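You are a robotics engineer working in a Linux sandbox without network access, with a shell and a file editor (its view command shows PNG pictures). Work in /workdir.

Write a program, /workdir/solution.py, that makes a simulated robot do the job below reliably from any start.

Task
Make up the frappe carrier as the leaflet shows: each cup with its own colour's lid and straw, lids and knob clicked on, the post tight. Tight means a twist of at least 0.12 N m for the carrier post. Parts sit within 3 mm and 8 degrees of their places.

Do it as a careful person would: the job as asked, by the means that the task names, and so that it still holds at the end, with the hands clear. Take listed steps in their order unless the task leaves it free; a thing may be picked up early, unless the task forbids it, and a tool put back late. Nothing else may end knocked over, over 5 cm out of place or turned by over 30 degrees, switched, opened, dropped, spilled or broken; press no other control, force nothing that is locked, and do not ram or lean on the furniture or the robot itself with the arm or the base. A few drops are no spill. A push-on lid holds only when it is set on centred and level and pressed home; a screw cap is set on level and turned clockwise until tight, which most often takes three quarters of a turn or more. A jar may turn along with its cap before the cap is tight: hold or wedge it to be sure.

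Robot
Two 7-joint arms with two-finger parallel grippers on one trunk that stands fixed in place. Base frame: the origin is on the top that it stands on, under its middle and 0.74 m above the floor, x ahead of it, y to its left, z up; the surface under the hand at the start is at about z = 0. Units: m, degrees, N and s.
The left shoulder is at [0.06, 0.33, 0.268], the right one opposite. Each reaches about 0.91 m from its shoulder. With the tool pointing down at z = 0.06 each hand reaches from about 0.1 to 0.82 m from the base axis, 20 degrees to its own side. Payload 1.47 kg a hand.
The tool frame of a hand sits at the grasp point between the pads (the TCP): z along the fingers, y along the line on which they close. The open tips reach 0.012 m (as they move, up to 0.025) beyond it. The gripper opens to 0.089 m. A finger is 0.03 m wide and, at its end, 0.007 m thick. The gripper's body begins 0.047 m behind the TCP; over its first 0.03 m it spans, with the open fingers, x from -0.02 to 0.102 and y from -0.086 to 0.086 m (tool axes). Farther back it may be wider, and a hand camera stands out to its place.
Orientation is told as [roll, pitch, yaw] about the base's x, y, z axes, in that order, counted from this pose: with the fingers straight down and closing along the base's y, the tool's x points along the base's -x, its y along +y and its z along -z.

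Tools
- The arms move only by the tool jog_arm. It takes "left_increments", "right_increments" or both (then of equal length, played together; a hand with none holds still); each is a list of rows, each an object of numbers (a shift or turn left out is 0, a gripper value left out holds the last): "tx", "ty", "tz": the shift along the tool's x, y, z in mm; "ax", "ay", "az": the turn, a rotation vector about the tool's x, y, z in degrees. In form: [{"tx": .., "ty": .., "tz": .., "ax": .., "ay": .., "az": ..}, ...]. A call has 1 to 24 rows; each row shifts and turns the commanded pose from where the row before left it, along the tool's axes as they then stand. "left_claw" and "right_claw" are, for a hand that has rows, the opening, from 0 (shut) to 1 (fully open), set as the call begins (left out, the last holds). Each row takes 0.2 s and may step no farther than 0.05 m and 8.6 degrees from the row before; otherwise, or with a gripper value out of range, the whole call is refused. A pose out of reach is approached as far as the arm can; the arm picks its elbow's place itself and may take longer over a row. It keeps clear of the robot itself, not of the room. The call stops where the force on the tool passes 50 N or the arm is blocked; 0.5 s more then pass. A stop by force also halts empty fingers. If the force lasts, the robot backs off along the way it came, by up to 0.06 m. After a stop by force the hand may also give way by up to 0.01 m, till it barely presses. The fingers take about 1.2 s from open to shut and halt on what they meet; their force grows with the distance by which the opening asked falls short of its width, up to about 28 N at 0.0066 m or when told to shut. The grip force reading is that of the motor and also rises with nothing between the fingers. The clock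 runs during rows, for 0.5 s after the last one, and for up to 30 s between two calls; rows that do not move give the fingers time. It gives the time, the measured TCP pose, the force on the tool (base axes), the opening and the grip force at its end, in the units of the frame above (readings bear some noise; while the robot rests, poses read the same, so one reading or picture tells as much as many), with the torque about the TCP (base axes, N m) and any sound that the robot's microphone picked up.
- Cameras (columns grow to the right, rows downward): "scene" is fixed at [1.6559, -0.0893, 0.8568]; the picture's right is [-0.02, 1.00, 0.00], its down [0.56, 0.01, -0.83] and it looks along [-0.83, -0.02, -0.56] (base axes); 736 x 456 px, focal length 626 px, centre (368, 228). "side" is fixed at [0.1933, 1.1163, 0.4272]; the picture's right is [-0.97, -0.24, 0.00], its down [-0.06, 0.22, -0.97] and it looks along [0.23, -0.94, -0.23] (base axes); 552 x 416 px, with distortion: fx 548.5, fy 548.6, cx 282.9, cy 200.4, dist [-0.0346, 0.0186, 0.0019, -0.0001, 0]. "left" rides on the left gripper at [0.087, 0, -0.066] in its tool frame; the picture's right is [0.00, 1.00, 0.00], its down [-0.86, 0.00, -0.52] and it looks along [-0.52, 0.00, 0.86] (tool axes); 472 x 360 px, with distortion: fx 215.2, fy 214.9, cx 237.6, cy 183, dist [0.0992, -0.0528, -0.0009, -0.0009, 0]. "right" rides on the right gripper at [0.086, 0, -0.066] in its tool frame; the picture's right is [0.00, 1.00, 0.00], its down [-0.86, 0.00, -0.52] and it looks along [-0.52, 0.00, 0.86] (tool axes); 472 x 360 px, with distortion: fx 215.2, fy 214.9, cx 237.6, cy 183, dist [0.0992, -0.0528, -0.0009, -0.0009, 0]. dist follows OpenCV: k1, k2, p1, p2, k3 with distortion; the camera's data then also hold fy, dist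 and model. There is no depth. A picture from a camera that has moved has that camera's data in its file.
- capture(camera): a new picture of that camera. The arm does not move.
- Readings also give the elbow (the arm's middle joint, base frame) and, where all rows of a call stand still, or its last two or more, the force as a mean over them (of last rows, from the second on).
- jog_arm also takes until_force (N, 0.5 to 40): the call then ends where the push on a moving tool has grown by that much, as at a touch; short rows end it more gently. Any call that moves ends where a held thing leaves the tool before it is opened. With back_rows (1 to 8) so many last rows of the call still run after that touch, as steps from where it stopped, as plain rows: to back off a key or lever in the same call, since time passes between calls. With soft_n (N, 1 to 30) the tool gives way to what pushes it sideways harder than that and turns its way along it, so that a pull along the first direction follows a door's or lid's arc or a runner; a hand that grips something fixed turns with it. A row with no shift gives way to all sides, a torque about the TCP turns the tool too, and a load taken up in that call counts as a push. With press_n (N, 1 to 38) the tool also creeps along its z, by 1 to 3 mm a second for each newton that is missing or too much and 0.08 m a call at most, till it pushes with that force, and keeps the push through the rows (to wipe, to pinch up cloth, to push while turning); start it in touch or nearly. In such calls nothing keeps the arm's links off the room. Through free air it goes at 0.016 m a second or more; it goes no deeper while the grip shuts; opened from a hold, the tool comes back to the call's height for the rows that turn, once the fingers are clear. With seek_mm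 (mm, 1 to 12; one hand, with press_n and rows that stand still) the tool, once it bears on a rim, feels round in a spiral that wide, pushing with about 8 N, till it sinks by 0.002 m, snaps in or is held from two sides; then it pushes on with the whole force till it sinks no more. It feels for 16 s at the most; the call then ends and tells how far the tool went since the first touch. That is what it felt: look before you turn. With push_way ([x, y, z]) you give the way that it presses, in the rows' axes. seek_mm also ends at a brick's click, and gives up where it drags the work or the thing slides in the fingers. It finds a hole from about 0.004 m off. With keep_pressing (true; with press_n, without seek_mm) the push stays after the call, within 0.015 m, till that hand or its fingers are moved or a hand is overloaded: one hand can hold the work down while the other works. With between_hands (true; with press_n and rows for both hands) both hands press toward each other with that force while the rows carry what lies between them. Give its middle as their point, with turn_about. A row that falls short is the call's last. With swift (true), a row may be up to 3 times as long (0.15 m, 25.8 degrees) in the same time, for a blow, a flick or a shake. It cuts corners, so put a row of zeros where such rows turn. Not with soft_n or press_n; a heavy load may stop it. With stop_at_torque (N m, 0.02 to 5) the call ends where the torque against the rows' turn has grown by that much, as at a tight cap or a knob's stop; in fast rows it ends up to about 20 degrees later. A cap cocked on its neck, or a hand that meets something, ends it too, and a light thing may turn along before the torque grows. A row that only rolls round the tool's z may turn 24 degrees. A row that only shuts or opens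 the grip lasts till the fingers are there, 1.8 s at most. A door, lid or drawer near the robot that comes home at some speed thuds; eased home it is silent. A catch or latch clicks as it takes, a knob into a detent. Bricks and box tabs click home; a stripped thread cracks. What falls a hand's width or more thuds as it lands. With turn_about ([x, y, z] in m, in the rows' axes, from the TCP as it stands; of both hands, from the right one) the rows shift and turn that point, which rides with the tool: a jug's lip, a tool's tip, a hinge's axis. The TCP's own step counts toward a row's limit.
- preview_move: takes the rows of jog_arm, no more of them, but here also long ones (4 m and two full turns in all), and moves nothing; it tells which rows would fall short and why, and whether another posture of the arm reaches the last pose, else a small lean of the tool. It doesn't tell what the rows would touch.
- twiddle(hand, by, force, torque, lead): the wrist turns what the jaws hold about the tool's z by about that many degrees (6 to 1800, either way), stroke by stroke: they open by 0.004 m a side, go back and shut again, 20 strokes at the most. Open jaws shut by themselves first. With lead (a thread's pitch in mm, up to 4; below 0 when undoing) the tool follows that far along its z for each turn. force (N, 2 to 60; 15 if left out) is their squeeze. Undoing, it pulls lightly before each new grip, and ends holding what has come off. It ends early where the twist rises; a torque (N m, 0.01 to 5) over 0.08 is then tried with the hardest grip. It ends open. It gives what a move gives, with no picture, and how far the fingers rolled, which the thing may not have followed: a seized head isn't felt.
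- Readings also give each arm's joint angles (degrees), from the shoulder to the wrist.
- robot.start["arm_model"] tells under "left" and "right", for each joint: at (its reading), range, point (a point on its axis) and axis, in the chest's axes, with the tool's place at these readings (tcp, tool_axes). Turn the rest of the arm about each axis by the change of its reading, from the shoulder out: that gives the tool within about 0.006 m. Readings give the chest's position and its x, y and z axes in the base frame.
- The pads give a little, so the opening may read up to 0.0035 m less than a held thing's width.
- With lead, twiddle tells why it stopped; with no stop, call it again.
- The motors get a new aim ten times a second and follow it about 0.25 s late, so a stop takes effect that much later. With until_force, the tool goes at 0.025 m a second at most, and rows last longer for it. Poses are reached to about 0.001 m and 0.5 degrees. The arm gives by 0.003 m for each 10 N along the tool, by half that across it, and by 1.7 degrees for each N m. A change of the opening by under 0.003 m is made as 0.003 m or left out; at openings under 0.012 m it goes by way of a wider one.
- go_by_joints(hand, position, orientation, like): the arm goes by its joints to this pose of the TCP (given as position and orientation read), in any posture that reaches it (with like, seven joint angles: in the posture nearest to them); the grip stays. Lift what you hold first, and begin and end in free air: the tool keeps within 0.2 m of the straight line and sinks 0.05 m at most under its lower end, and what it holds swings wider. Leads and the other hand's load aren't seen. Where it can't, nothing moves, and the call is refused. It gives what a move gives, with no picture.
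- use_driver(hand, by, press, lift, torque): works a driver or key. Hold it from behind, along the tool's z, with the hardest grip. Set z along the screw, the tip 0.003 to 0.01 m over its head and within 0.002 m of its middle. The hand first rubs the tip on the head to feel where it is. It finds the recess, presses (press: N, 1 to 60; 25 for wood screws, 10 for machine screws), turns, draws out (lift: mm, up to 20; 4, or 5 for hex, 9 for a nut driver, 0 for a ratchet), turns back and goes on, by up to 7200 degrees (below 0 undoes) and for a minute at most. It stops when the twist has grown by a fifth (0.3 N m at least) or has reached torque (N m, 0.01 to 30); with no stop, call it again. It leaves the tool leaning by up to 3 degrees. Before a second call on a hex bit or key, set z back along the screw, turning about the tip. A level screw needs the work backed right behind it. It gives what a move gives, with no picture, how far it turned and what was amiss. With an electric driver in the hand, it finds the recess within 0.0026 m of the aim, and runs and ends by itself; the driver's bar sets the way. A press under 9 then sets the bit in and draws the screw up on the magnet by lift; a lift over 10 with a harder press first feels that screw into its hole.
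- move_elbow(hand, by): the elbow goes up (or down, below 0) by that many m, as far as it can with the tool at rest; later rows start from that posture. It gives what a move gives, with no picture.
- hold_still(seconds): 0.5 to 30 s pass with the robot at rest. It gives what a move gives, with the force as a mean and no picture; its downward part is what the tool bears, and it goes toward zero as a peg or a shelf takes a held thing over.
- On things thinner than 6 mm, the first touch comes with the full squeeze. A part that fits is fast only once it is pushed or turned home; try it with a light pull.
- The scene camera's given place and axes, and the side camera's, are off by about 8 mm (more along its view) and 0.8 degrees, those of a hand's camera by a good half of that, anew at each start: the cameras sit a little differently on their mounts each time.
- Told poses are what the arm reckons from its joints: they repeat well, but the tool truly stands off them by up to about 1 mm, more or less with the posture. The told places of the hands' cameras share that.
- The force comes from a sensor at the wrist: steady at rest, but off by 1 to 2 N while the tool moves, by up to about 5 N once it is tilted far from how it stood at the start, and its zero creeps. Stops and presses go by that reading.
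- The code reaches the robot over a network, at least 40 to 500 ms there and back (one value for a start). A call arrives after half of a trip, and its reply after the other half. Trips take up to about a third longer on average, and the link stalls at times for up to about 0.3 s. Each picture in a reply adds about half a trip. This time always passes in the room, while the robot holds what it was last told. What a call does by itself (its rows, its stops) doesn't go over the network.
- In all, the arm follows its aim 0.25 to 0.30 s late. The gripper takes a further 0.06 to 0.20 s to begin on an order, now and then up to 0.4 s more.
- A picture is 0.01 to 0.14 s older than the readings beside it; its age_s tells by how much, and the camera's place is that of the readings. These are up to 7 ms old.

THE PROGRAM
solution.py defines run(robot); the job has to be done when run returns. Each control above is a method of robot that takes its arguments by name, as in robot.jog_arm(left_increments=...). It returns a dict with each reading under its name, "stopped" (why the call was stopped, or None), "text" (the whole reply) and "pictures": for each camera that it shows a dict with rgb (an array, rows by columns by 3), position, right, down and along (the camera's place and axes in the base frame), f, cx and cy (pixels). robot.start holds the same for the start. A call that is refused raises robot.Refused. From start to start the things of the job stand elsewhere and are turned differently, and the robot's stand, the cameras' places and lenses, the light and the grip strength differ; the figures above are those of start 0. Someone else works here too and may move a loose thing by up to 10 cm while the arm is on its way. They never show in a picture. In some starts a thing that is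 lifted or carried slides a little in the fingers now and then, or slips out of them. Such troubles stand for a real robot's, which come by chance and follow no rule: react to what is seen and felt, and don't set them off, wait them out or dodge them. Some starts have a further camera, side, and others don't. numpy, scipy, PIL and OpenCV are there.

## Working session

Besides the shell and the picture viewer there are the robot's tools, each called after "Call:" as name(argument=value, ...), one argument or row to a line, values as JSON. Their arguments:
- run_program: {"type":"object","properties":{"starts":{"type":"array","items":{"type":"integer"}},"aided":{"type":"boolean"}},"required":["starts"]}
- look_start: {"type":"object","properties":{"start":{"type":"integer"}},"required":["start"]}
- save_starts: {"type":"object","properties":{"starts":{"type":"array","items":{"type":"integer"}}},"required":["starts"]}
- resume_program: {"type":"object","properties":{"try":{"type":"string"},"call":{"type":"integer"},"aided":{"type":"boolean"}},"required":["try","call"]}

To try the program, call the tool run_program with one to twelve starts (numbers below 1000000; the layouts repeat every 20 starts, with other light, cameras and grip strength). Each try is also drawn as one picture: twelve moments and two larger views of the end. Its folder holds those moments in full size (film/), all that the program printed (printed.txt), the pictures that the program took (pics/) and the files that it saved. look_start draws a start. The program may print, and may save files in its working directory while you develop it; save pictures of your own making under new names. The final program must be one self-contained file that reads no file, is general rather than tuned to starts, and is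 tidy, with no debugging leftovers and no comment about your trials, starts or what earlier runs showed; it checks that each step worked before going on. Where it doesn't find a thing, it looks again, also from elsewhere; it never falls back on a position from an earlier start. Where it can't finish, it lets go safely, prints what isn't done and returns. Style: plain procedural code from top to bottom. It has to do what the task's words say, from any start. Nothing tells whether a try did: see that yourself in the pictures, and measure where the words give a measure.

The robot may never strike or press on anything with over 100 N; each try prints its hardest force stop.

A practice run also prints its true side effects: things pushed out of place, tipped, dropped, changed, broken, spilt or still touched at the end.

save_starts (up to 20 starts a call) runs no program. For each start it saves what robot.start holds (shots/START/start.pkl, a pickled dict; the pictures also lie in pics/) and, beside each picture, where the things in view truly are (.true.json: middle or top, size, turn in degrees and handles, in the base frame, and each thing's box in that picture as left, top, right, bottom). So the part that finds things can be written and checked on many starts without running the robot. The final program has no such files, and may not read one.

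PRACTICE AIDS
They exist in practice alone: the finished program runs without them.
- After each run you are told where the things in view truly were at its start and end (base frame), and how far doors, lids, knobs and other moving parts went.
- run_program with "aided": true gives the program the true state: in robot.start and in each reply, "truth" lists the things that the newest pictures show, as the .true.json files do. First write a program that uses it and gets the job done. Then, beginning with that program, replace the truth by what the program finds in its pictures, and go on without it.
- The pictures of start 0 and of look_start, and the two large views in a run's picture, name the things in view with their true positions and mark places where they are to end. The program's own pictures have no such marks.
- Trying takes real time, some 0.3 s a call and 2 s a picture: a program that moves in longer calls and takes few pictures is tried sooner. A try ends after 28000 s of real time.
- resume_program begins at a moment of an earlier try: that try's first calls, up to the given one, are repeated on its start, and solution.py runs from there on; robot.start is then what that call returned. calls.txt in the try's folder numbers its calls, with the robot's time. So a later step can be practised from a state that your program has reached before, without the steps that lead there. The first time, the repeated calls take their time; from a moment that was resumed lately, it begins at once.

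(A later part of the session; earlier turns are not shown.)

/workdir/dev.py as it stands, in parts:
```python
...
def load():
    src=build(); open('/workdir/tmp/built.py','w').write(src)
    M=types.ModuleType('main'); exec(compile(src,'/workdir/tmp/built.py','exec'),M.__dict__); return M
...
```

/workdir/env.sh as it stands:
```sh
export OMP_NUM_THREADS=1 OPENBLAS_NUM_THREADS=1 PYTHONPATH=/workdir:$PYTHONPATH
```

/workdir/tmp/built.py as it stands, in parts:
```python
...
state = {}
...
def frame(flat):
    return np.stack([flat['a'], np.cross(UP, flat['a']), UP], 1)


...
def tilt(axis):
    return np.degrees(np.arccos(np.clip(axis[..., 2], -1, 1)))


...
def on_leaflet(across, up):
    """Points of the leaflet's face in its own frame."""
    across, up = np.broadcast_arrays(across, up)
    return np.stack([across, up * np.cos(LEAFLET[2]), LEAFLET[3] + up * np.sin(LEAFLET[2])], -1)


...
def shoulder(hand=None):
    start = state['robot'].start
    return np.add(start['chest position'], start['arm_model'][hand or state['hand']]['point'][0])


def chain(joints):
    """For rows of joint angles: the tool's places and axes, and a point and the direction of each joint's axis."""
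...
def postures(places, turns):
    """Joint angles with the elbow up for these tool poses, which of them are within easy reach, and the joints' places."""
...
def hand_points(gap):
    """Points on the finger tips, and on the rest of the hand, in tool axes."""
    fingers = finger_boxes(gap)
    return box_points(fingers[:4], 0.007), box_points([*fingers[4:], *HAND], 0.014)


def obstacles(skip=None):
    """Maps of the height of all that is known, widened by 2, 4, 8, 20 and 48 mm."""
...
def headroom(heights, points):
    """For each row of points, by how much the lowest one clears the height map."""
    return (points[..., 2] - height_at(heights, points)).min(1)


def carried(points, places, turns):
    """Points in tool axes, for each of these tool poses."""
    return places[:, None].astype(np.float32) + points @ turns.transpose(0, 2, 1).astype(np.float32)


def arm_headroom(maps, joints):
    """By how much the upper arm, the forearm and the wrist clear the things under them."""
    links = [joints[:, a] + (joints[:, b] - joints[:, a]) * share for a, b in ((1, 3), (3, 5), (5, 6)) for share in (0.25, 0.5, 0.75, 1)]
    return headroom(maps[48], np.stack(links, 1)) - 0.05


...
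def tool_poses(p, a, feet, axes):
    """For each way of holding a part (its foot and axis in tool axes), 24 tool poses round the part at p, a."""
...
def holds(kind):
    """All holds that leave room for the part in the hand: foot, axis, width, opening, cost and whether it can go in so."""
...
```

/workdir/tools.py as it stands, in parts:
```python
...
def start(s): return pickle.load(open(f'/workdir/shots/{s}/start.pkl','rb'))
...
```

```bash
cd /workdir && . ./env.sh && ./L 017_start74 389 460 | cut -c1-170; echo; ./L 017_start73 330 350 | cut -c1-170; grep -h "lid 0\.[0-9]* p" runs/01[2-7]*/log.txt | awk '{gsub(/[\[\]]/," "); x=$7-0.06; y=$8+0.33; print sqrt(x*x+y*y), $3,$7,$8}' | sort -n | tail -12
```

```text
 389 1044.0 = look_at v95 
 389 1044.0 = study True green lid p [ 0.8877 -0.3185 0.008 ] tilt 0.0 m 0.77/1.0 v95 cpu 6.7
 389 1044.0 = seek None green lid p [ 0.8877 -0.3185 0.008 ] tilt 0.0 cpu 15.5
 389 1044.0 PRINT green lid: there is no way to take the green lid
 389 1044.0 recover
 390 1044.0 > hold_still {'seconds': 1} [0.8514,-0.3276,0.118] [0.0,30.1,-165.0] gap 0.0888 F [0.9,-0.2,0.4] 
 391 1050.7 > j 1 {'claw': 1.0} [0.8514,-0.3276,0.118] [0.0,30.1,-165.0] gap 0.0888 F [0.6,0.0,0.4] 
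 392 1051.6 > j 6 [0.8508,-0.3279,0.1879] [0.0,30.0,-165.0] gap 0.0888 F [0.5,0.1,-0.2] 
 392 1053.4 = recover None 
 392 1053.4 take green lid
 392 1053.4 = plan ([0.878,-0.3095,0.0439],..,0.0250,0.0390) green lid p [ 0.8877 -0.3185 0.008 ] tilt 0.0 cpu 2.4
 393 1053.4 > j 12 {'claw': 0.44} [0.8787,-0.309,0.1057] [0.0,60.1,137.1] gap 0.0393 F [2.2,0.2,1.6] 
 394 1059.3 > move_elbow {'by': 0.05} [0.8784,-0.3087,0.1052] [0.2,59.8,137.2] gap 0.0393 F [2.3,0.6,1.6] 
 395 1061.0 = locate True green lid p [ 0.8874 -0.3179 0.008 ] tilt 0.0 m 0.70/0.9 v96 
 395 1061.0 grip green lid [0.8777,-0.3089,0.0439]
 396 1061.0 > j 1 [0.8785,-0.3094,0.0992] [0.2,59.9,137.2] gap 0.0393 F [2.0,0.4,1.5] 
 397 1063.2 > j 10 {'uf': 5} [0.8775,-0.3085,0.0551] [0.1,60.3,137.1] gap 0.0393 F [2.1,0.5,1.5] 
 398 1065.8 > j 4 {'uf': 5} [0.8776,-0.3089,0.0438] [-0.7,59.7,136.4] gap 0.0393 F [2.2,0.3,1.4] 
 399 1067.3 > j 1 {'claw': 0.0} [0.8776,-0.3089,0.0437] [-0.7,59.7,136.4] gap 0.0255 F [2.2,0.4,1.4] 
 400 1068.8 = measure_grip 0.5661 green lid p [ 0.8876 -0.3178 0.0079] tilt 0.4 held [-24.2 -0.1 29.6] -59.5 m 0.57/0.7 v97 
 400 1068.8 = grip None green lid p [ 0.8876 -0.3178 0.0079] tilt 0.4 held [-24.2 -0.1 29.6] -59.5 
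 400 1068.8 = take ([0.6549,-0.3511,0.008],[0.0,0.0,1.0],0) green lid p [ 0.8876 -0.3178 0.0079] tilt 0.4 held [-24.2 -0.1 29.6] -59.5 cpu 5.5
 400 1068.8 set_down green lid ([0.6549,-0.3511,0.008],[0.0,0.0,1.0],0)
 401 1068.8 > j 2 [0.8775,-0.309,0.0703] [-0.7,59.7,136.5] gap 0.0255 F [2.2,0.5,1.3] 
 402 1073.8 > j 7 [0.7718,-0.2507,0.0805] [-3.5,58.5,112.4] gap 0.0255 F [1.8,0.4,1.5] 
 403 1076.0 > j 9 [0.6921,-0.3066,0.0717] [1.4,58.3,88.7] gap 0.0255 F [1.4,-0.3,2.0] 
 404 1078.5 > j 5 [0.6575,-0.3379,0.0936] [-0.2,59.7,75.1] gap 0.0255 F [0.9,0.4,1.6] 
 405 1080.2 > j 5 {'uf': 5} [0.6585,-0.3381,0.0687] [-0.3,59.6,74.6] gap 0.0255 F [0.5,0.7,1.8] 
 406 1081.9 = measure_grip 0.4832 green lid p [ 0.6545 -0.3511 0.0339] tilt 0.1 held [-23.2 0.5 29.3] -59.5 m 0.48/0.7 v98 
 407 1081.9 > j 3 {'uf': 4} [0.6581,-0.3379,0.0546] [-0.3,59.6,74.6] gap 0.0255 F [0.6,0.1,1.7] 
 408 1084.8 > j 12 {'uf': 2.5} [0.6596,-0.3383,0.0441] [-0.3,59.7,74.6] gap 0.0255 F [0.9,0.1,2.3] STOP row 10 : touch
 409 1087.5 > j 1 {'claw': 0.44} [0.6595,-0.3383,0.0442] [-0.7,59.2,74.3] gap 0.0384 F [0.6,0.3,1.9] 
 410 1088.8 > j 6 [0.66,-0.3381,0.1044] [-0.7,59.2,74.3] gap 0.0387 F [0.6,0.0,1.5] 
 410 1090.6 = set_down None green lid p [ 0.6556 -0.3513 0.008 ] tilt 0.0 cpu 4.0
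 410 1090.6 take green lid
 410 1090.6 = plan ([0.6556,-0.3513,0.0439],..,0.0250,0.0390) green lid p [ 0.6556 -0.3513 0.008 ] tilt 0.0 
 411 1090.6 > j 14 {'claw': 0.44} [0.6563,-0.349,0.1038] [7.5,-0.3,167.0] gap 0.0384 F [-0.5,-0.1,0.0] 
 412 1094.9 > j 4 {'claw': 0.44} [0.6552,-0.3525,0.1038] [0.1,-0.3,179.6] gap 0.0384 F [-0.3,-0.1,0.0] 
 413 1096.4 = locate True green lid p [ 0.6547 -0.3522 0.008 ] tilt 0.0 m 0.70/1.0 v99 
 413 1096.4 grip green lid [0.6547,-0.3522,0.0439]
 414 1096.4 > j 1 [0.6545,-0.3516,0.0989] [-0.3,0.0,-179.8] gap 0.0384 F [-0.1,0.0,-0.2] 
 415 1098.8 > j 9 {'uf': 5} [0.6552,-0.3525,0.0558] [0.0,0.3,-179.9] gap 0.0384 F [-0.3,-0.1,0.1] 
 416 1101.3 > j 4 {'uf': 5} [0.6545,-0.3516,0.0432] [0.1,-0.3,-179.9] gap 0.0384 F [-0.2,0.0,0.3] 
 417 1102.7 > j 1 {'claw': 0.0} [0.6548,-0.3517,0.0437] [0.1,-0.3,-179.9] gap 0.0255 F [0.0,-0.2,0.6] 
 418 1104.2 = measure_grip 0.6148 green lid p [ 0.6547 -0.3513 0.0088] tilt 0.1 held [ 0.1 -0.4 34.9] 0.4 m 0.61/0.8 v100 
 418 1104.2 = grip None green lid p [ 0.6547 -0.3513 0.0088] tilt 0.1 held [ 0.1 -0.4 34.9] 0.4 
 418 1104.2 = take None green lid p [ 0.6547 -0.3513 0.0088] tilt 0.1 held [ 0.1 -0.4 34.9] 0.4 cpu 3.8
 418 1104.2 put_in green lid
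 418 1104.2 line_up green lid
 419 1104.2 > j 2 [0.6544,-0.3519,0.0701] [0.1,-0.3,-179.9] gap 0.0255 F [-0.3,-0.2,-0.3] 
 420 1109.2 > j 17 [0.7086,-0.1103,0.0695] [0.2,-0.4,-122.9] gap 0.0255 F [0.0,-0.1,-0.5] 
 421 1113.2 > j 17 [0.5046,-0.0369,0.2103] [0.3,-0.3,-105.1] gap 0.0255 F [0.0,-0.1,0.0] 
 422 1117.3 > j 5 {'uf': 5} [0.5044,-0.0375,0.1862] [0.2,-0.3,-105.2] gap 0.0255 F [-0.3,-0.1,0.1] 
 423 1119.0 = measure_grip 0.6440 green lid p [ 0.504 -0.037 0.1501] tilt 0.1 held [ 0.6 -0.6 36.1] 0.2 m 0.64/0.8 v101 
 423 1119.0 = measure_carrier None m 0.66/0.2 v101 c [ 0.5068 -0.1011] 136.42 
 423 1119.0 = line_up True green lid p [ 0.504 -0.037 0.1501] tilt 0.1 held [ 0.6 -0.6 36.1] 0.2 cpu 4.9
 423 1119.0 lower green lid
 423 1119.0 feel_for_seat green lid
 424 1119.0 > j 6 {'uf': 4} [0.5041,-0.038,0.1607] [0.2,-0.3,-105.1] gap 0.0255 F [-0.2,0.0,0.0] 
 425 1123.7 > j 3 {'uf': 4} [0.5043,-0.0382,0.1541] [0.2,-0.3,-105.1] gap 0.0255 F [-0.2,0.2,0.2] 
 426 1125.0 > j 9 {'uf': 3} [0.5042,-0.0378,0.1457] [0.3,-0.3,-105.1] gap 0.0255 F [-0.3,0.1,2.0] 
 426 1127.5 = feel_for_seat [0.5039,-0.0376,0.1096] green lid p [ 0.5039 -0.0373 0.1096] tilt 0.1 held [ 0.6 -0.6 36.1] 0.2 
 427 1127.5 > j 4 {'uf': 3} [0.5042,-0.0378,0.1458] [0.2,-0.3,-105.1] gap 0.0255 F [-0.2,-0.3,1.2] STOP row 3 : touch
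 427 1128.8 = lower True green lid p [ 0.5038 -0.0373 0.1097] tilt 0.1 held [ 0.6 -0.6 36.1] 0.2 
 427 1128.8 press
 428 1128.8 > j 12 {'uf': 13} [0.5053,-0.0375,0.1459] [0.3,-0.2,-105.1] gap 0.0255 F [0.0,0.1,1.2] STOP row 9 : touch
 429 1131.2 > j 15 {'uf': 20} [0.5071,-0.0378,0.145] [0.3,0.1,-105.1] gap 0.0255 F [-0.6,-0.3,0.1] snap STOP row 13 : touch
 430 1134.4 > j 1 [0.5071,-0.0376,0.1451] [0.3,0.1,-105.1] gap 0.0255 F [-0.5,-0.2,-0.5] 
 430 1135.3 = press True 
 431 1135.3 > j 1 {'claw': 0.44} [0.5071,-0.0376,0.145] [0.3,0.1,-105.1] gap 0.0387 F [-0.4,0.0,0.0] 
 432 1136.5 > j 6 [0.5076,-0.0377,0.2054] [0.3,0.1,-105.1] gap 0.0387 F [0.0,-0.1,0.1] 
 433 1138.4 = measure_carrier None m 0.68/0.2 v102 c [ 0.5069 -0.1008] 136.38 
 433 1138.4 = measure_seat 0.6686 green lid p [ 0.5052 -0.0368 0.1094] tilt 0.1 m 0.67/1.0 v102 
 433 1138.4 = put_in True green lid p [ 0.5052 -0.0368 0.1094] tilt 0.1 cpu 7.1
 433 1138.4 give_up
 433 1138.4 = give_up None 
 433 1138.4 = bring None green lid p [ 0.5052 -0.0368 0.1094] tilt 0.1 cpu 93.4
 433 1138.4 CHECKPOINT 433 green lid
 433 1138.4 bring blue lid
 433 1138.4 take blue lid
 433 1138.4 = plan ([0.788,-0.3271,0.0463],..,0.0250,0.0390) blue lid p [ 0.7908 -0.3292 0.0077] tilt 0.0 
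 434 1138.4 > j 19 {'claw': 0.44} [0.7877,-0.3277,0.1061] [0.0,-10.0,-36.8] gap 0.0387 F [0.3,0.1,0.0] 
 435 1145.7 = locate True blue lid p [ 0.7911 -0.3298 0.0077] tilt 0.0 m 0.70/1.0 v103 
 435 1145.7 grip blue lid [0.7883,-0.3277,0.0462]
 436 1145.7 > j 1 [0.7882,-0.3268,0.101] [0.0,-10.0,-36.8] gap 0.0387 F [0.3,0.2,-0.1] 
 437 1148.2 > j 9 {'uf': 5} [0.7883,-0.3279,0.058] [0.0,-10.0,-36.8] gap 0.0387 F [0.5,0.1,-0.1] 
 438 1150.6 > j 4 {'uf': 5} [0.7879,-0.328,0.0464] [-0.1,-9.9,-36.3] gap 0.0387 F [0.3,0.2,0.0] 
 439 1152.1 > j 1 {'claw': 0.0} [0.788,-0.3283,0.0467] [-0.1,-9.9,-36.3] gap 0.0255 F [-0.1,0.1,0.1] 
 440 1153.6 = measure_grip 0.6166 blue lid p [ 0.7908 -0.3304 0.0077] tilt 0.1 held [ 3.3 0.1 39. ] 10.0 m 0.62/0.9 v104 
 440 1153.6 = grip None blue lid p [ 0.7908 -0.3304 0.0077] tilt 0.1 held [ 3.3 0.1 39. ] 10.0 
 440 1153.6 = take None blue lid p [ 0.7908 -0.3304 0.0077] tilt 0.1 held [ 3.3 0.1 39. ] 10.0 cpu 3.3
 440 1153.6 put_in blue lid
 440 1153.6 line_up blue lid
 441 1153.6 > j 1 [0.7885,-0.328,0.0702] [0.0,-10.0,-36.3] gap 0.0255 F [0.3,0.0,0.2] 
 442 1157.9 > j 15 [0.4572,-0.265,0.0692] [0.0,-10.0,-36.1] gap 0.0255 F [0.4,0.0,-0.3] 
 443 1161.6 > j 15 [0.4416,-0.0975,0.2154] [-0.1,-10.0,-30.1] gap 0.0255 F [0.1,-0.2,-0.2] 
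 444 1165.2 > j 6 {'uf': 5} [0.4409,-0.0986,0.1897] [-0.1,-10.0,-30.1] gap 0.0255 F [0.2,0.3,-0.1] 
 445 1167.1 = measure_grip 0.6351 blue lid p [ 0.4441 -0.0996 0.1511] tilt 0.4 held [ 3.5 0.8 38.6] 10.3 m 0.64/0.8 v105 
 445 1167.1 = measure_carrier None m 0.71/0.2 v105 c [ 0.5066 -0.1006] 136.18 
 445 1167.1 = line_up True blue lid p [ 0.4441 -0.0996 0.1511] tilt 0.4 held [ 3.5 0.8 38.6] 10.3 cpu 4.5
 445 1167.1 lower blue lid
 445 1167.1 feel_for_seat blue lid
 446 1167.1 > j 6 {'uf': 4} [0.4407,-0.0987,0.1634] [-0.1,-10.0,-30.1] gap 0.0255 F [0.4,0.0,-0.2] 
 447 1171.8 > j 3 {'uf': 4} [0.441,-0.0989,0.1573] [-0.2,-10.5,-30.1] gap 0.0255 F [0.1,-0.1,-0.2] 
 448 1173.0 > j 9 {'uf': 3} [0.4405,-0.0979,0.1492] [-0.3,-10.4,-30.0] gap 0.0255 F [0.0,0.0,0.4] STOP row 9 : touch
 448 1175.8 = feel_for_seat [0.4438,-0.0999,0.1098] blue lid p [ 0.4439 -0.0992 0.1106] tilt 0.1 held [ 3.5 0.8 38.6] 10.3 
 449 1175.8 > j 5 {'uf': 3} [0.4402,-0.0982,0.1491] [-0.3,-10.5,-30.0] gap 0.0255 F [0.1,-0.2,0.8] STOP row 4 : touch
 449 1177.2 = lower True blue lid p [ 0.4436 -0.0995 0.1105] tilt 0.2 held [ 3.5 0.8 38.6] 10.3 
 449 1177.2 press
 450 1177.2 > j 12 {'uf': 13} [0.4413,-0.0977,0.1491] [-0.2,-10.7,-30.1] gap 0.0255 F [0.1,0.3,1.6] STOP row 8 : touch
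 451 1179.5 > j 15 {'uf': 20} [0.4412,-0.0974,0.1482] [-0.4,-10.7,-30.1] gap 0.0255 F [0.4,-0.1,-0.2] snap STOP row 11 : touch
 452 1182.3 > j 1 [0.4401,-0.0981,0.148] [-0.2,-10.4,-30.1] gap 0.0255 F [1.0,-0.3,-0.3] 
 452 1183.1 = press True 
 453 1183.1 > j 1 {'claw': 0.44} [0.4401,-0.0979,0.148] [-0.7,-10.3,-30.0] gap 0.0384 F [0.0,-0.2,-0.1] 
 454 1184.4 > j 6 [0.4398,-0.098,0.2085] [-0.6,-10.3,-30.0] gap 0.0384 F [0.4,0.2,0.1] 
 455 1186.3 = measure_carrier None m 0.71/0.2 v106 c [ 0.5066 -0.1007] 136.16 
 455 1186.3 = measure_seat 0.6783 blue lid p [ 0.4422 -0.1015 0.1096] tilt 0.0 m 0.68/1.0 v106 
 455 1186.3 = put_in True blue lid p [ 0.4422 -0.1015 0.1096] tilt 0.0 cpu 6.5
 455 1186.3 give_up
 455 1186.3 = give_up None 
 455 1186.3 = bring None blue lid p [ 0.4422 -0.1015 0.1096] tilt 0.0 cpu 9.9
 455 1186.3 CHECKPOINT 455 blue lid
 455 1186.3 bring red straw
 455 1186.3 take red straw
 455 1186.3 = plan ([0.2698,0.0901,0.1649],..,0.0080,0.0220) red straw p [0.2698 0.0901 0.0101] tilt 0.0 ERR [-1.2 0.1 0.1] tt 0 
 456 1186.3 > j 13 {'claw': 0.25} [0.2692,0.0898,0.2248] [0.3,0.0,-80.2] gap 0.0216 F [-0.2,0.0,0.0] 
 457 1193.8 = locate True red straw p [0.2702 0.0906 0.0101] tilt 0.0 ERR [-0.8 0.6 0.1] tt 0 m 0.80/0.8 v107 
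 457 1193.8 grip red straw [0.2702,0.0906,0.1649]
 458 1193.8 > j 1 [0.2703,0.0905,0.2204] [-0.1,0.3,-80.2] gap 0.0216 F [-0.4,-0.2,0.1] 
 459 1196.1 > j 10 {'uf': 5} [0.2706,0.0905,0.1763] [-0.2,-0.1,-80.2] gap 0.0216 F [-0.2,0.2,0.0] 
 460 1198.7 > j 4 {'uf': 5} [0.2707,0.0903,0.1644] [-0.2,-0.1,-80.1] gap 0.0216 F [-0.2,-0.2,0.2] 

 330 902.5 = locate True green cup p [ 0.5937 -0.4119 0.0176] tilt 48.9 ERR [-1.3 0.1 0.4] tt 49 m 0.70/1.0 v81 
 330 902.5 grip green cup [0.554,-0.4447,0.0793]
 331 902.5 > j 1 [0.5535,-0.4451,0.1341] [-0.2,3.8,-140.5] gap 0.0675 F [-0.2,0.1,1.0] 
 332 905.2 > j 9 {'uf': 5} [0.5544,-0.4442,0.0913] [-0.2,3.9,-140.6] gap 0.0675 F [-0.3,-0.1,1.0] 
 333 907.7 > j 5 {'uf': 5} [0.5541,-0.4449,0.0792] [0.1,4.3,-140.5] gap 0.0675 F [-0.4,0.0,1.1] 
 334 909.4 > j 1 {'claw': 0.0} [0.5541,-0.4449,0.0793] [0.1,4.3,-140.5] gap 0.0537 F [-0.4,-0.1,1.4] 
 335 911.5 = measure_grip 0.5730 green cup p [ 0.5938 -0.4117 0.0175] tilt 49.2 held [47. -0.4 65.6] 44.9 ERR [-1.3 0.1 0.1] tt 49 m 0.57/1.0 v82 
 335 911.5 = grip None green cup p [ 0.5938 -0.4117 0.0175] tilt 49.2 held [47. -0.4 65.6] 44.9 ERR [-1.3 0.1 0.1] tt 49 
 335 911.5 = take None green cup p [ 0.5938 -0.4117 0.0175] tilt 49.2 held [47. -0.4 65.6] 44.9 ERR [-1.3 0.1 0.1] tt 49 cpu 8.3
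 335 911.5 put_in green cup
 335 911.5 line_up green cup
 336 911.5 > j 3 [0.554,-0.4441,0.1381] [0.1,4.3,-140.5] gap 0.0537 F [-0.3,-0.4,0.4] 
 337 915.4 > j 7 [0.6326,-0.3177,0.135] [0.4,-4.0,-143.5] gap 0.0537 F [-0.2,-0.1,0.8] 
 338 917.5 > j 7 [0.6143,-0.2683,0.1521] [0.4,-26.0,-115.7] gap 0.0537 F [-0.3,-0.2,0.6] 
 339 919.8 > j 11 [0.5658,-0.1352,0.3033] [0.3,-37.3,-111.9] gap 0.0537 F [-0.3,-0.3,0.6] 
 340 922.9 > j 8 [0.5587,-0.1245,0.3184] [0.7,-38.4,-111.5] gap 0.0537 F [-0.2,-0.5,0.5] 
 340 924.3 PRINT green cup: the arm was stopped: it fell short
 340 924.3 recover
 341 924.3 > hold_still {'seconds': 1} [0.5588,-0.1245,0.3183] [0.7,-38.4,-111.5] gap 0.0537 F [-0.3,-0.3,0.6] 
 342 925.9 > j 4 [0.558,-0.1255,0.3223] [0.7,-38.3,-111.5] gap 0.0537 F [-0.2,-0.3,0.0] 
 342 926.9 = recover None 
 342 926.9 put_in green cup
 342 926.9 line_up green cup
 343 926.9 > j 1 [0.5577,-0.1259,0.3244] [0.9,-38.3,-111.6] gap 0.0537 F [-0.3,-0.2,0.4] 
 343 929.5 PRINT green cup: the arm was stopped: it fell short
 343 929.5 recover
 344 929.5 > hold_still {'seconds': 1} [0.5575,-0.1255,0.324] [0.9,-38.3,-111.5] gap 0.0537 F [-0.3,-0.2,0.6] 
 345 931.2 > j 4 [0.5563,-0.1257,0.326] [0.8,-38.3,-111.5] gap 0.0537 F [-0.3,-0.2,0.4] 
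 345 932.1 = recover None 
 345 932.1 put_in green cup
 345 932.1 line_up green cup
 345 932.1 = line_up False green cup p [ 0.5554 -0.1294 0.2454] tilt 6.6 held [47. -0.4 65.6] 44.9 ERR [-13.1 301.4 245.1] tt 49 
 345 932.1 = put_in False green cup p [ 0.5554 -0.1294 0.2454] tilt 6.6 held [47. -0.4 65.6] 44.9 ERR [-13.1 301.4 245.1] tt 49 
 345 932.1 set_down green cup
 346 932.1 > j 11 [0.6207,-0.2745,0.1598] [0.4,-39.2,-112.2] gap 0.0537 F [-0.3,-0.3,0.6] 
 347 937.1 > j 8 [0.6604,-0.3164,0.1386] [0.3,-44.1,-102.3] gap 0.0537 F [-0.4,-0.1,0.4] 
 348 939.6 > j 3 [0.6581,-0.2983,0.1366] [0.3,-45.4,-105.3] gap 0.0537 F [-0.3,-0.3,0.7] 
 349 941.0 > j 5 {'uf': 5} [0.6588,-0.2991,0.1125] [0.1,-44.9,-105.2] gap 0.0537 F [-0.3,-0.3,0.7] 
 350 942.7 = measure_grip 0.6933 green cup p [ 0.6551 -0.3107 0.0329] tilt 0.8 held [47.6 -0.7 65. ] 45.7 ERR [-1.1 -0.4 -0.1] tt 1 m 0.69/1.0 v83 
0.800794 green 0.8607 -0.3177
0.801173 green 0.8611 -0.3192
0.80177 green 0.8617 -0.3194
0.804834 green 0.8647 -0.3153
0.805299 green 0.8652 -0.3174
0.806038 green 0.8659 -0.3151
0.812629 green 0.8726 -0.3231
0.814719 green 0.8747 -0.3244
0.828185 green 0.8881 -0.3181
0.828393 green 0.8883 -0.3176
0.833975 green 0.8916 -0.2671
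0.834422 green 0.8921 -0.2678
```

```bash
cd /workdir && . ./env.sh && cat dev.py | sed -n 1,200p | grep -n "^def " && sed -n '/^def load_state/,/^def /p' dev.py && ls runs/017_start74/state_* && cat > tmp/far.py <<'EOF'
import sys,glob
from dev import *
M=load()
class R: pass
r=R(); r.start=pickle.load(open(sorted(glob.glob('/workdir/shots/*/start.pkl'))[0],'rb'))
things,keep=pickle.load(open('/workdir/runs/017_start74/state_356.pkl','rb'))
M.things.update(things); M.state.update(keep); M.state.update(robot=r,reply=r.start,hand='right',views=[])
t=M.things['green lid']; maps=M.obstacles(t)
print(M.things['leaflet'])
feet,axes,w,gaps,own,fit=M.holds('lid')
places,turns=M.tool_poses(t['p'],t['a'],feet,axes)
joints,easy,pts=M.postures(places,turns)
pl,now,_,_=M.chain(joints)
reach=np.linalg.norm(pts[:,5]-M.shoulder(),axis=1); err=np.linalg.norm(pl-places,axis=1)
ok=np.flatnonzero((err<0.001)&(turns[:,2,2]<0.04)&(np.abs(turns[:,2,1])<0.75))
rows=[]
for i in ok:
    tips,body=M.hand_points(round(float(gaps[i//24]),3))
    ht=M.headroom(maps[2],M.carried(tips,places[i:i+1],turns[i:i+1]))[0]; hb=M.headroom(maps[8],M.carried(body,places[i:i+1],turns[i:i+1]))[0]
    if ht<-0.001 or hb<0.005: continue
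    rows.append((round(float(M.tilt(-turns[i][:,2]))),'own %.1f'%own[i//24],'reach %.3f %.3f'%(reach[i],np.linalg.norm(pts[i,5]+0.07*M.UP-M.shoulder())),'room %.3f'%M.arm_headroom(maps,pts[i:i+1])[0],joints[i].round().astype(int).tolist(),easy[i]))
seen=set()
for x in sorted(rows):
    k=(x[0],x[4][0]//3,x[4][4]//20,x[4][6]//30)
    if k not in seen: print(*x)
    seen.add(k)
EOF
python3 tmp/far.py | head -70
```

```text
6:def build():
8:def load():
11:def tool_of(M,pic):
17:def survey_views(M,run):
19:def draw(M,view,ths,sc=2,cov=None):
30:def true_for(M,t,T):
35:def pic_of(run,n,hand='right'):
40:def snaps(run): return pickle.load(open(f'/workdir/runs/{run}/snaps.pkl','rb'))
41:def restore(M,run,s):
49:def all_views(M,run,upto=99):
57:def load_state(M,run,which=0):
60:def upgrade(M):
def load_state(M,run,which=0):
    f=sorted(glob.glob(f'/workdir/runs/{run}/state_*.pkl'),key=lambda x:int(x.split('_')[-1][:-4]))[which]
    th,st=pickle.load(open(f,'rb')); M.things.clear(); M.things.update(th); M.state.update(st); upgrade(M)
def upgrade(M):
runs/017_start74/state_104.pkl
runs/017_start74/state_123.pkl
runs/017_start74/state_143.pkl
runs/017_start74/state_161.pkl
runs/017_start74/state_189.pkl
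runs/017_start74/state_207.pkl
runs/017_start74/state_225.pkl
runs/017_start74/state_243.pkl
runs/017_start74/state_270.pkl
runs/017_start74/state_301.pkl
runs/017_start74/state_31.pkl
runs/017_start74/state_326.pkl
runs/017_start74/state_356.pkl
runs/017_start74/state_374.pkl
runs/017_start74/state_433.pkl
runs/017_start74/state_455.pkl
runs/017_start74/state_476.pkl
runs/017_start74/state_496.pkl
runs/017_start74/state_517.pkl
runs/017_start74/state_53.pkl
runs/017_start74/state_538.pkl
runs/017_start74/state_79.pkl
{'name': 'leaflet', 'kind': 'leaflet', 'colour': 'grey', 'p': array([ 0.5072, -0.4404, -0.    ]), 'a': array([-0.5598,  0.8286,  0.    ]), 'held': None, 'placed': False, 'score': np.float64(0.4518030587743886), 'moved': 0, 'studied': 0, 'faint': False, 'tries': 0}
30 own 0.6 reach 0.638 0.637 room -0.026 [0, 72, 0, 44, 5, 34, -9] False
30 own 0.6 reach 0.638 0.637 room -0.026 [0, 72, 0, 44, 5, 34, 171] False
30 own 0.6 reach 0.640 0.639 room -0.029 [2, 73, 0, 42, -10, 35, -163] False
30 own 0.6 reach 0.640 0.639 room -0.029 [2, 73, 0, 42, -10, 35, 17] False
30 own 0.6 reach 0.645 0.644 room -0.042 [-1, 76, 0, 36, 17, 41, -32] False
30 own 0.6 reach 0.645 0.644 room -0.042 [-1, 76, 0, 36, 17, 41, 148] False
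30 own 0.6 reach 0.649 0.649 room -0.064 [4, 82, 0, 25, -19, 48, -143] False
30 own 0.6 reach 0.649 0.649 room -0.065 [4, 82, 0, 24, -18, 48, 37] False
40 own 6.0 reach 0.611 0.604 room -0.007 [1, 67, 0, 62, 16, 11, -19] False
40 own 6.0 reach 0.614 0.608 room -0.008 [0, 68, 0, 61, -27, 14, 34] False
40 own 6.0 reach 0.622 0.617 room -0.013 [0, 69, 0, 56, 39, 21, -54] True
40 own 6.0 reach 0.627 0.622 room -0.017 [3, 70, 0, 53, -42, 26, 60] True
40 own 6.0 reach 0.638 0.635 room -0.034 [-4, 74, 0, 44, 43, 37, -69] False
40 own 6.0 reach 0.645 0.642 room -0.053 [7, 79, 0, 35, -42, 44, 71] False
40 own 6.2 reach 0.631 0.627 room -0.022 [3, 71, 0, 50, -40, 27, 58] True
40 own 6.2 reach 0.648 0.645 room -0.067 [7, 83, 0, 27, -39, 47, 68] False
40 own 6.8 reach 0.619 0.615 room -0.009 [0, 68, 0, 58, 40, 21, -54] True
44 own 7.7 reach 0.627 0.623 room -0.017 [-3, 70, 0, 53, 52, 27, -42] True
44 own 7.7 reach 0.649 0.645 room -0.076 [-7, 85, 0, 24, 45, 49, -45] False
45 own 0.6 reach 0.604 0.598 room 0.000 [3, 65, 0, 66, 29, 4, -31] False
45 own 0.6 reach 0.609 0.604 room -0.001 [-1, 66, 0, 63, -43, 9, 49] False
45 own 0.6 reach 0.616 0.612 room -0.003 [0, 66, 0, 60, 53, 18, -66] False
45 own 0.6 reach 0.620 0.617 room -0.006 [3, 67, 0, 57, -54, 23, 72] True
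45 own 0.6 reach 0.631 0.629 room -0.019 [-4, 71, 0, 50, 53, 34, -78] True
45 own 0.6 reach 0.639 0.637 room -0.033 [7, 74, 0, 43, -51, 41, 80] False
60 own 0.6 reach 0.613 0.609 room -0.001 [3, 66, 0, 61, -99, 24, 115] True
60 own 0.6 reach 0.620 0.616 room -0.012 [-5, 69, 0, 57, 87, 35, -110] True
60 own 0.6 reach 0.628 0.623 room -0.009 [9, 71, 0, 52, -82, 40, 108] True
60 own 0.6 reach 0.647 0.641 room -0.067 [-10, 83, 0, 32, 70, 54, -100] False
60 own 6.2 reach 0.632 0.625 room -0.019 [8, 74, 0, 49, -81, 40, 107] True
```

```bash
cd /workdir && . ./env.sh && python3 tmp/el.py 017_start74 | head -5; ./L 017_start74 397 398 >/dev/null; grep "^ 39[3-9]\|^ 40[12]" runs/017_start74/log.txt | grep -o "^ *[0-9]* \|q \[.*\]" | paste - - ; python3 - <<'EOF'
import re
s=open('/workdir/tmp/far.py').read()
s=s.replace("'room %.3f'%M.arm_headroom(maps,pts[i:i+1])[0]","'room %.3f dist %.3f'%(M.arm_headroom(maps,pts[i:i+1])[0],dist(pts[i]))")
s=s.replace("rows=[]","""rows=[]
L=M.things['leaflet']; g=np.mgrid[-0.21:0.21:85j,0:0.297:60j].reshape(2,-1); P=L['p']+M.on_leaflet(g[0],g[1])@M.frame(L).T
def dist(J):
    seg=np.vstack([J[a]+(J[b]-J[a])*np.linspace(0,1,30)[:,None] for a,b in((1,3),(3,5))]); return np.linalg.norm(seg[:,None]-P,axis=2).min()
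""")
open('/workdir/tmp/far.py','w').write(s)
EOF
python3 tmp/far.py | grep "own 0"; python3 tmp/el.py 015 | head -12; python3 -c "
import pickle,glob,numpy as np
s=pickle.load(open(sorted(glob.glob('/workdir/shots/*/start.pkl'))[0],'rb')); m=s['arm_model']['right']
for k in m: print(k,np.round(m[k],3).tolist())"
```

```text
426
0.067 017_start74 438 jog_arm 4 10 [-10, 62, 22, 57, -30, 58, -129] [0.79, -0.33, 0.05]   
0.081 017_start74 434 jog_arm 19 10 [-10, 58, 23, 55, -29, 64, -130] [0.79, -0.33, 0.11]   
0.082 017_start74 398 jog_arm 4 60 [22, 76, -29, 50, -47, 34, 100] [0.88, -0.31, 0.04]   
0.089 017_start74 370 jog_arm 3 30 [-4, 55, 5, 64, 8, 33, -23] [0.85, -0.33, 0.12]   
 393 	q [36, 80, -58, 58, 0, 28, 75]
 394 	q [22, 68, -27, 55, -47, 35, 96]
 395 	 395 
 396 	q [22, 69, -28, 54, -47, 35, 96]
 397 	q [22, 75, -29, 52, -47, 34, 100]
 398 	q [22, 76, -29, 50, -47, 34, 100]
 399 	q [22, 76, -29, 50, -47, 34, 100]
 401 	q [22, 72, -28, 53, -47, 34, 98]
 402 	q [37, 64, -29, 66, -40, 58, 113]
30 own 0.6 reach 0.638 0.637 room -0.026 dist 0.035 [0, 72, 0, 44, 5, 34, -9] False
30 own 0.6 reach 0.638 0.637 room -0.026 dist 0.035 [0, 72, 0, 44, 5, 34, 171] False
30 own 0.6 reach 0.640 0.639 room -0.029 dist 0.036 [2, 73, 0, 42, -10, 35, -163] False
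30 own 0.6 reach 0.640 0.639 room -0.029 dist 0.036 [2, 73, 0, 42, -10, 35, 17] False
30 own 0.6 reach 0.645 0.644 room -0.042 dist 0.020 [-1, 76, 0, 36, 17, 41, -32] False
30 own 0.6 reach 0.645 0.644 room -0.042 dist 0.020 [-1, 76, 0, 36, 17, 41, 148] False
30 own 0.6 reach 0.649 0.649 room -0.064 dist 0.030 [4, 82, 0, 25, -19, 48, -143] False
30 own 0.6 reach 0.649 0.649 room -0.065 dist 0.030 [4, 82, 0, 24, -18, 48, 37] False
45 own 0.6 reach 0.604 0.598 room 0.000 dist 0.060 [3, 65, 0, 66, 29, 4, -31] False
45 own 0.6 reach 0.609 0.604 room -0.001 dist 0.054 [-1, 66, 0, 63, -43, 9, 49] False
45 own 0.6 reach 0.616 0.612 room -0.003 dist 0.054 [0, 66, 0, 60, 53, 18, -66] False
45 own 0.6 reach 0.620 0.617 room -0.006 dist 0.054 [3, 67, 0, 57, -54, 23, 72] True
45 own 0.6 reach 0.631 0.629 room -0.019 dist 0.035 [-4, 71, 0, 50, 53, 34, -78] True
45 own 0.6 reach 0.639 0.637 room -0.033 dist 0.049 [7, 74, 0, 43, -51, 41, 80] False
60 own 0.6 reach 0.613 0.609 room -0.001 dist 0.060 [3, 66, 0, 61, -99, 24, 115] True
60 own 0.6 reach 0.620 0.616 room -0.012 dist 0.041 [-5, 69, 0, 57, 87, 35, -110] True
60 own 0.6 reach 0.628 0.623 room -0.009 dist 0.059 [9, 71, 0, 52, -82, 40, 108] True
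60 own 0.6 reach 0.647 0.641 room -0.067 dist 0.003 [-10, 83, 0, 32, 70, 54, -100] False
7929
0.050 015_start49 501 jog_arm 5 34 [-15, 67, 29, 61, -8, 29, -37] [0.85, -0.27, 0.05]   
0.051 015_start43 764 jog_arm 16 46 [134, -69, -126, 59, -9, 91, -97] [0.65, -0.39, 0.1]   STOP stopped in row 15 (right hand): the arm was blocked (
0.051 015_start43 765 hold_still  46 [134, -69, -126, 59, -9, 91, -97] [0.65, -0.39, 0.1]   
0.062 015_start49 191 jog_arm 17 40 [65, -52, -73, 170, -16, 49, -75] [0.24, -0.19, 0.1]   
0.066 015_start49 553 jog_arm 10 15 [-21, 54, 24, 60, -9, 59, -49] [0.78, -0.39, 0.13]   
0.066 015_start49 562 jog_arm 4 9 [-1, 65, -2, 51, -6, 58, 50] [0.79, -0.38, 0.03]   
0.066 015_start51 557 jog_arm 4 60 [-32, 61, 18, 73, 37, 81, -132] [0.64, -0.35, 0.03]   
0.067 015_start46 1219 jog_arm 20 90 [-18, 64, 26, 70, 50, 103, -128] [0.58, -0.12, 0.16]   STOP stopped in row 20 (right hand): the force on the tool
0.067 015_start46 1001 jog_arm 20 91 [-18, 64, 27, 70, 50, 103, -128] [0.58, -0.12, 0.16]   STOP stopped in row 20 (right hand): the force on the tool
0.067 015_start46 850 jog_arm 20 90 [-23, 66, 35, 71, 44, 99, -125] [0.58, -0.12, 0.16]   STOP stopped in row 20 (right hand): the force on the tool
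0.068 015_start46 601 jog_arm 20 90 [-19, 64, 23, 66, 40, 120, -131] [0.52, -0.18, 0.16]   
at [90.54, -58.94, -66.98, 113.6, -52.39, 95.76, -147.41]
range [[-175.0, 175.0], [-116.0, 118.0], [-175.0, 175.0], [-3.0, 181.0], [-175.0, 175.0], [-95.0, 178.0], [-175.0, 175.0]]
point [[0.06, -0.33, 0.0], [0.06, -0.33, 0.0], [0.062, -0.581, 0.151], [0.111, -0.57, 0.169], [0.427, -0.441, 0.25], [0.427, -0.441, 0.25], [0.491, -0.4, 0.153]]
axis [[0.0, 0.0, 1.0], [-1.0, -0.009, 0.0], [0.008, -0.857, 0.516], [-0.396, 0.471, 0.788], [0.838, 0.536, 0.1], [-0.538, 0.843, 0.0], [0.0, 0.0, -1.0]]Traceback (most recent call last):
  File "<string>", line 4, in <module>
    for k in m: print(k,np.round(m[k],3).tolist())
                        ~~~~~~~~^^^^^^^^
    return _wrapfunc(a, 'round', decimals=decimals, out=out)
    return _wrapit(obj, method, *args, **kwds)
    result = getattr(arr, method)(*args, **kwds)
numpy._core._exceptions._UFuncOutputCastingError: Cannot cast ufunc 'multiply' output from dtype('float64') to dtype('bool') with casting rule 'same_kind'
```

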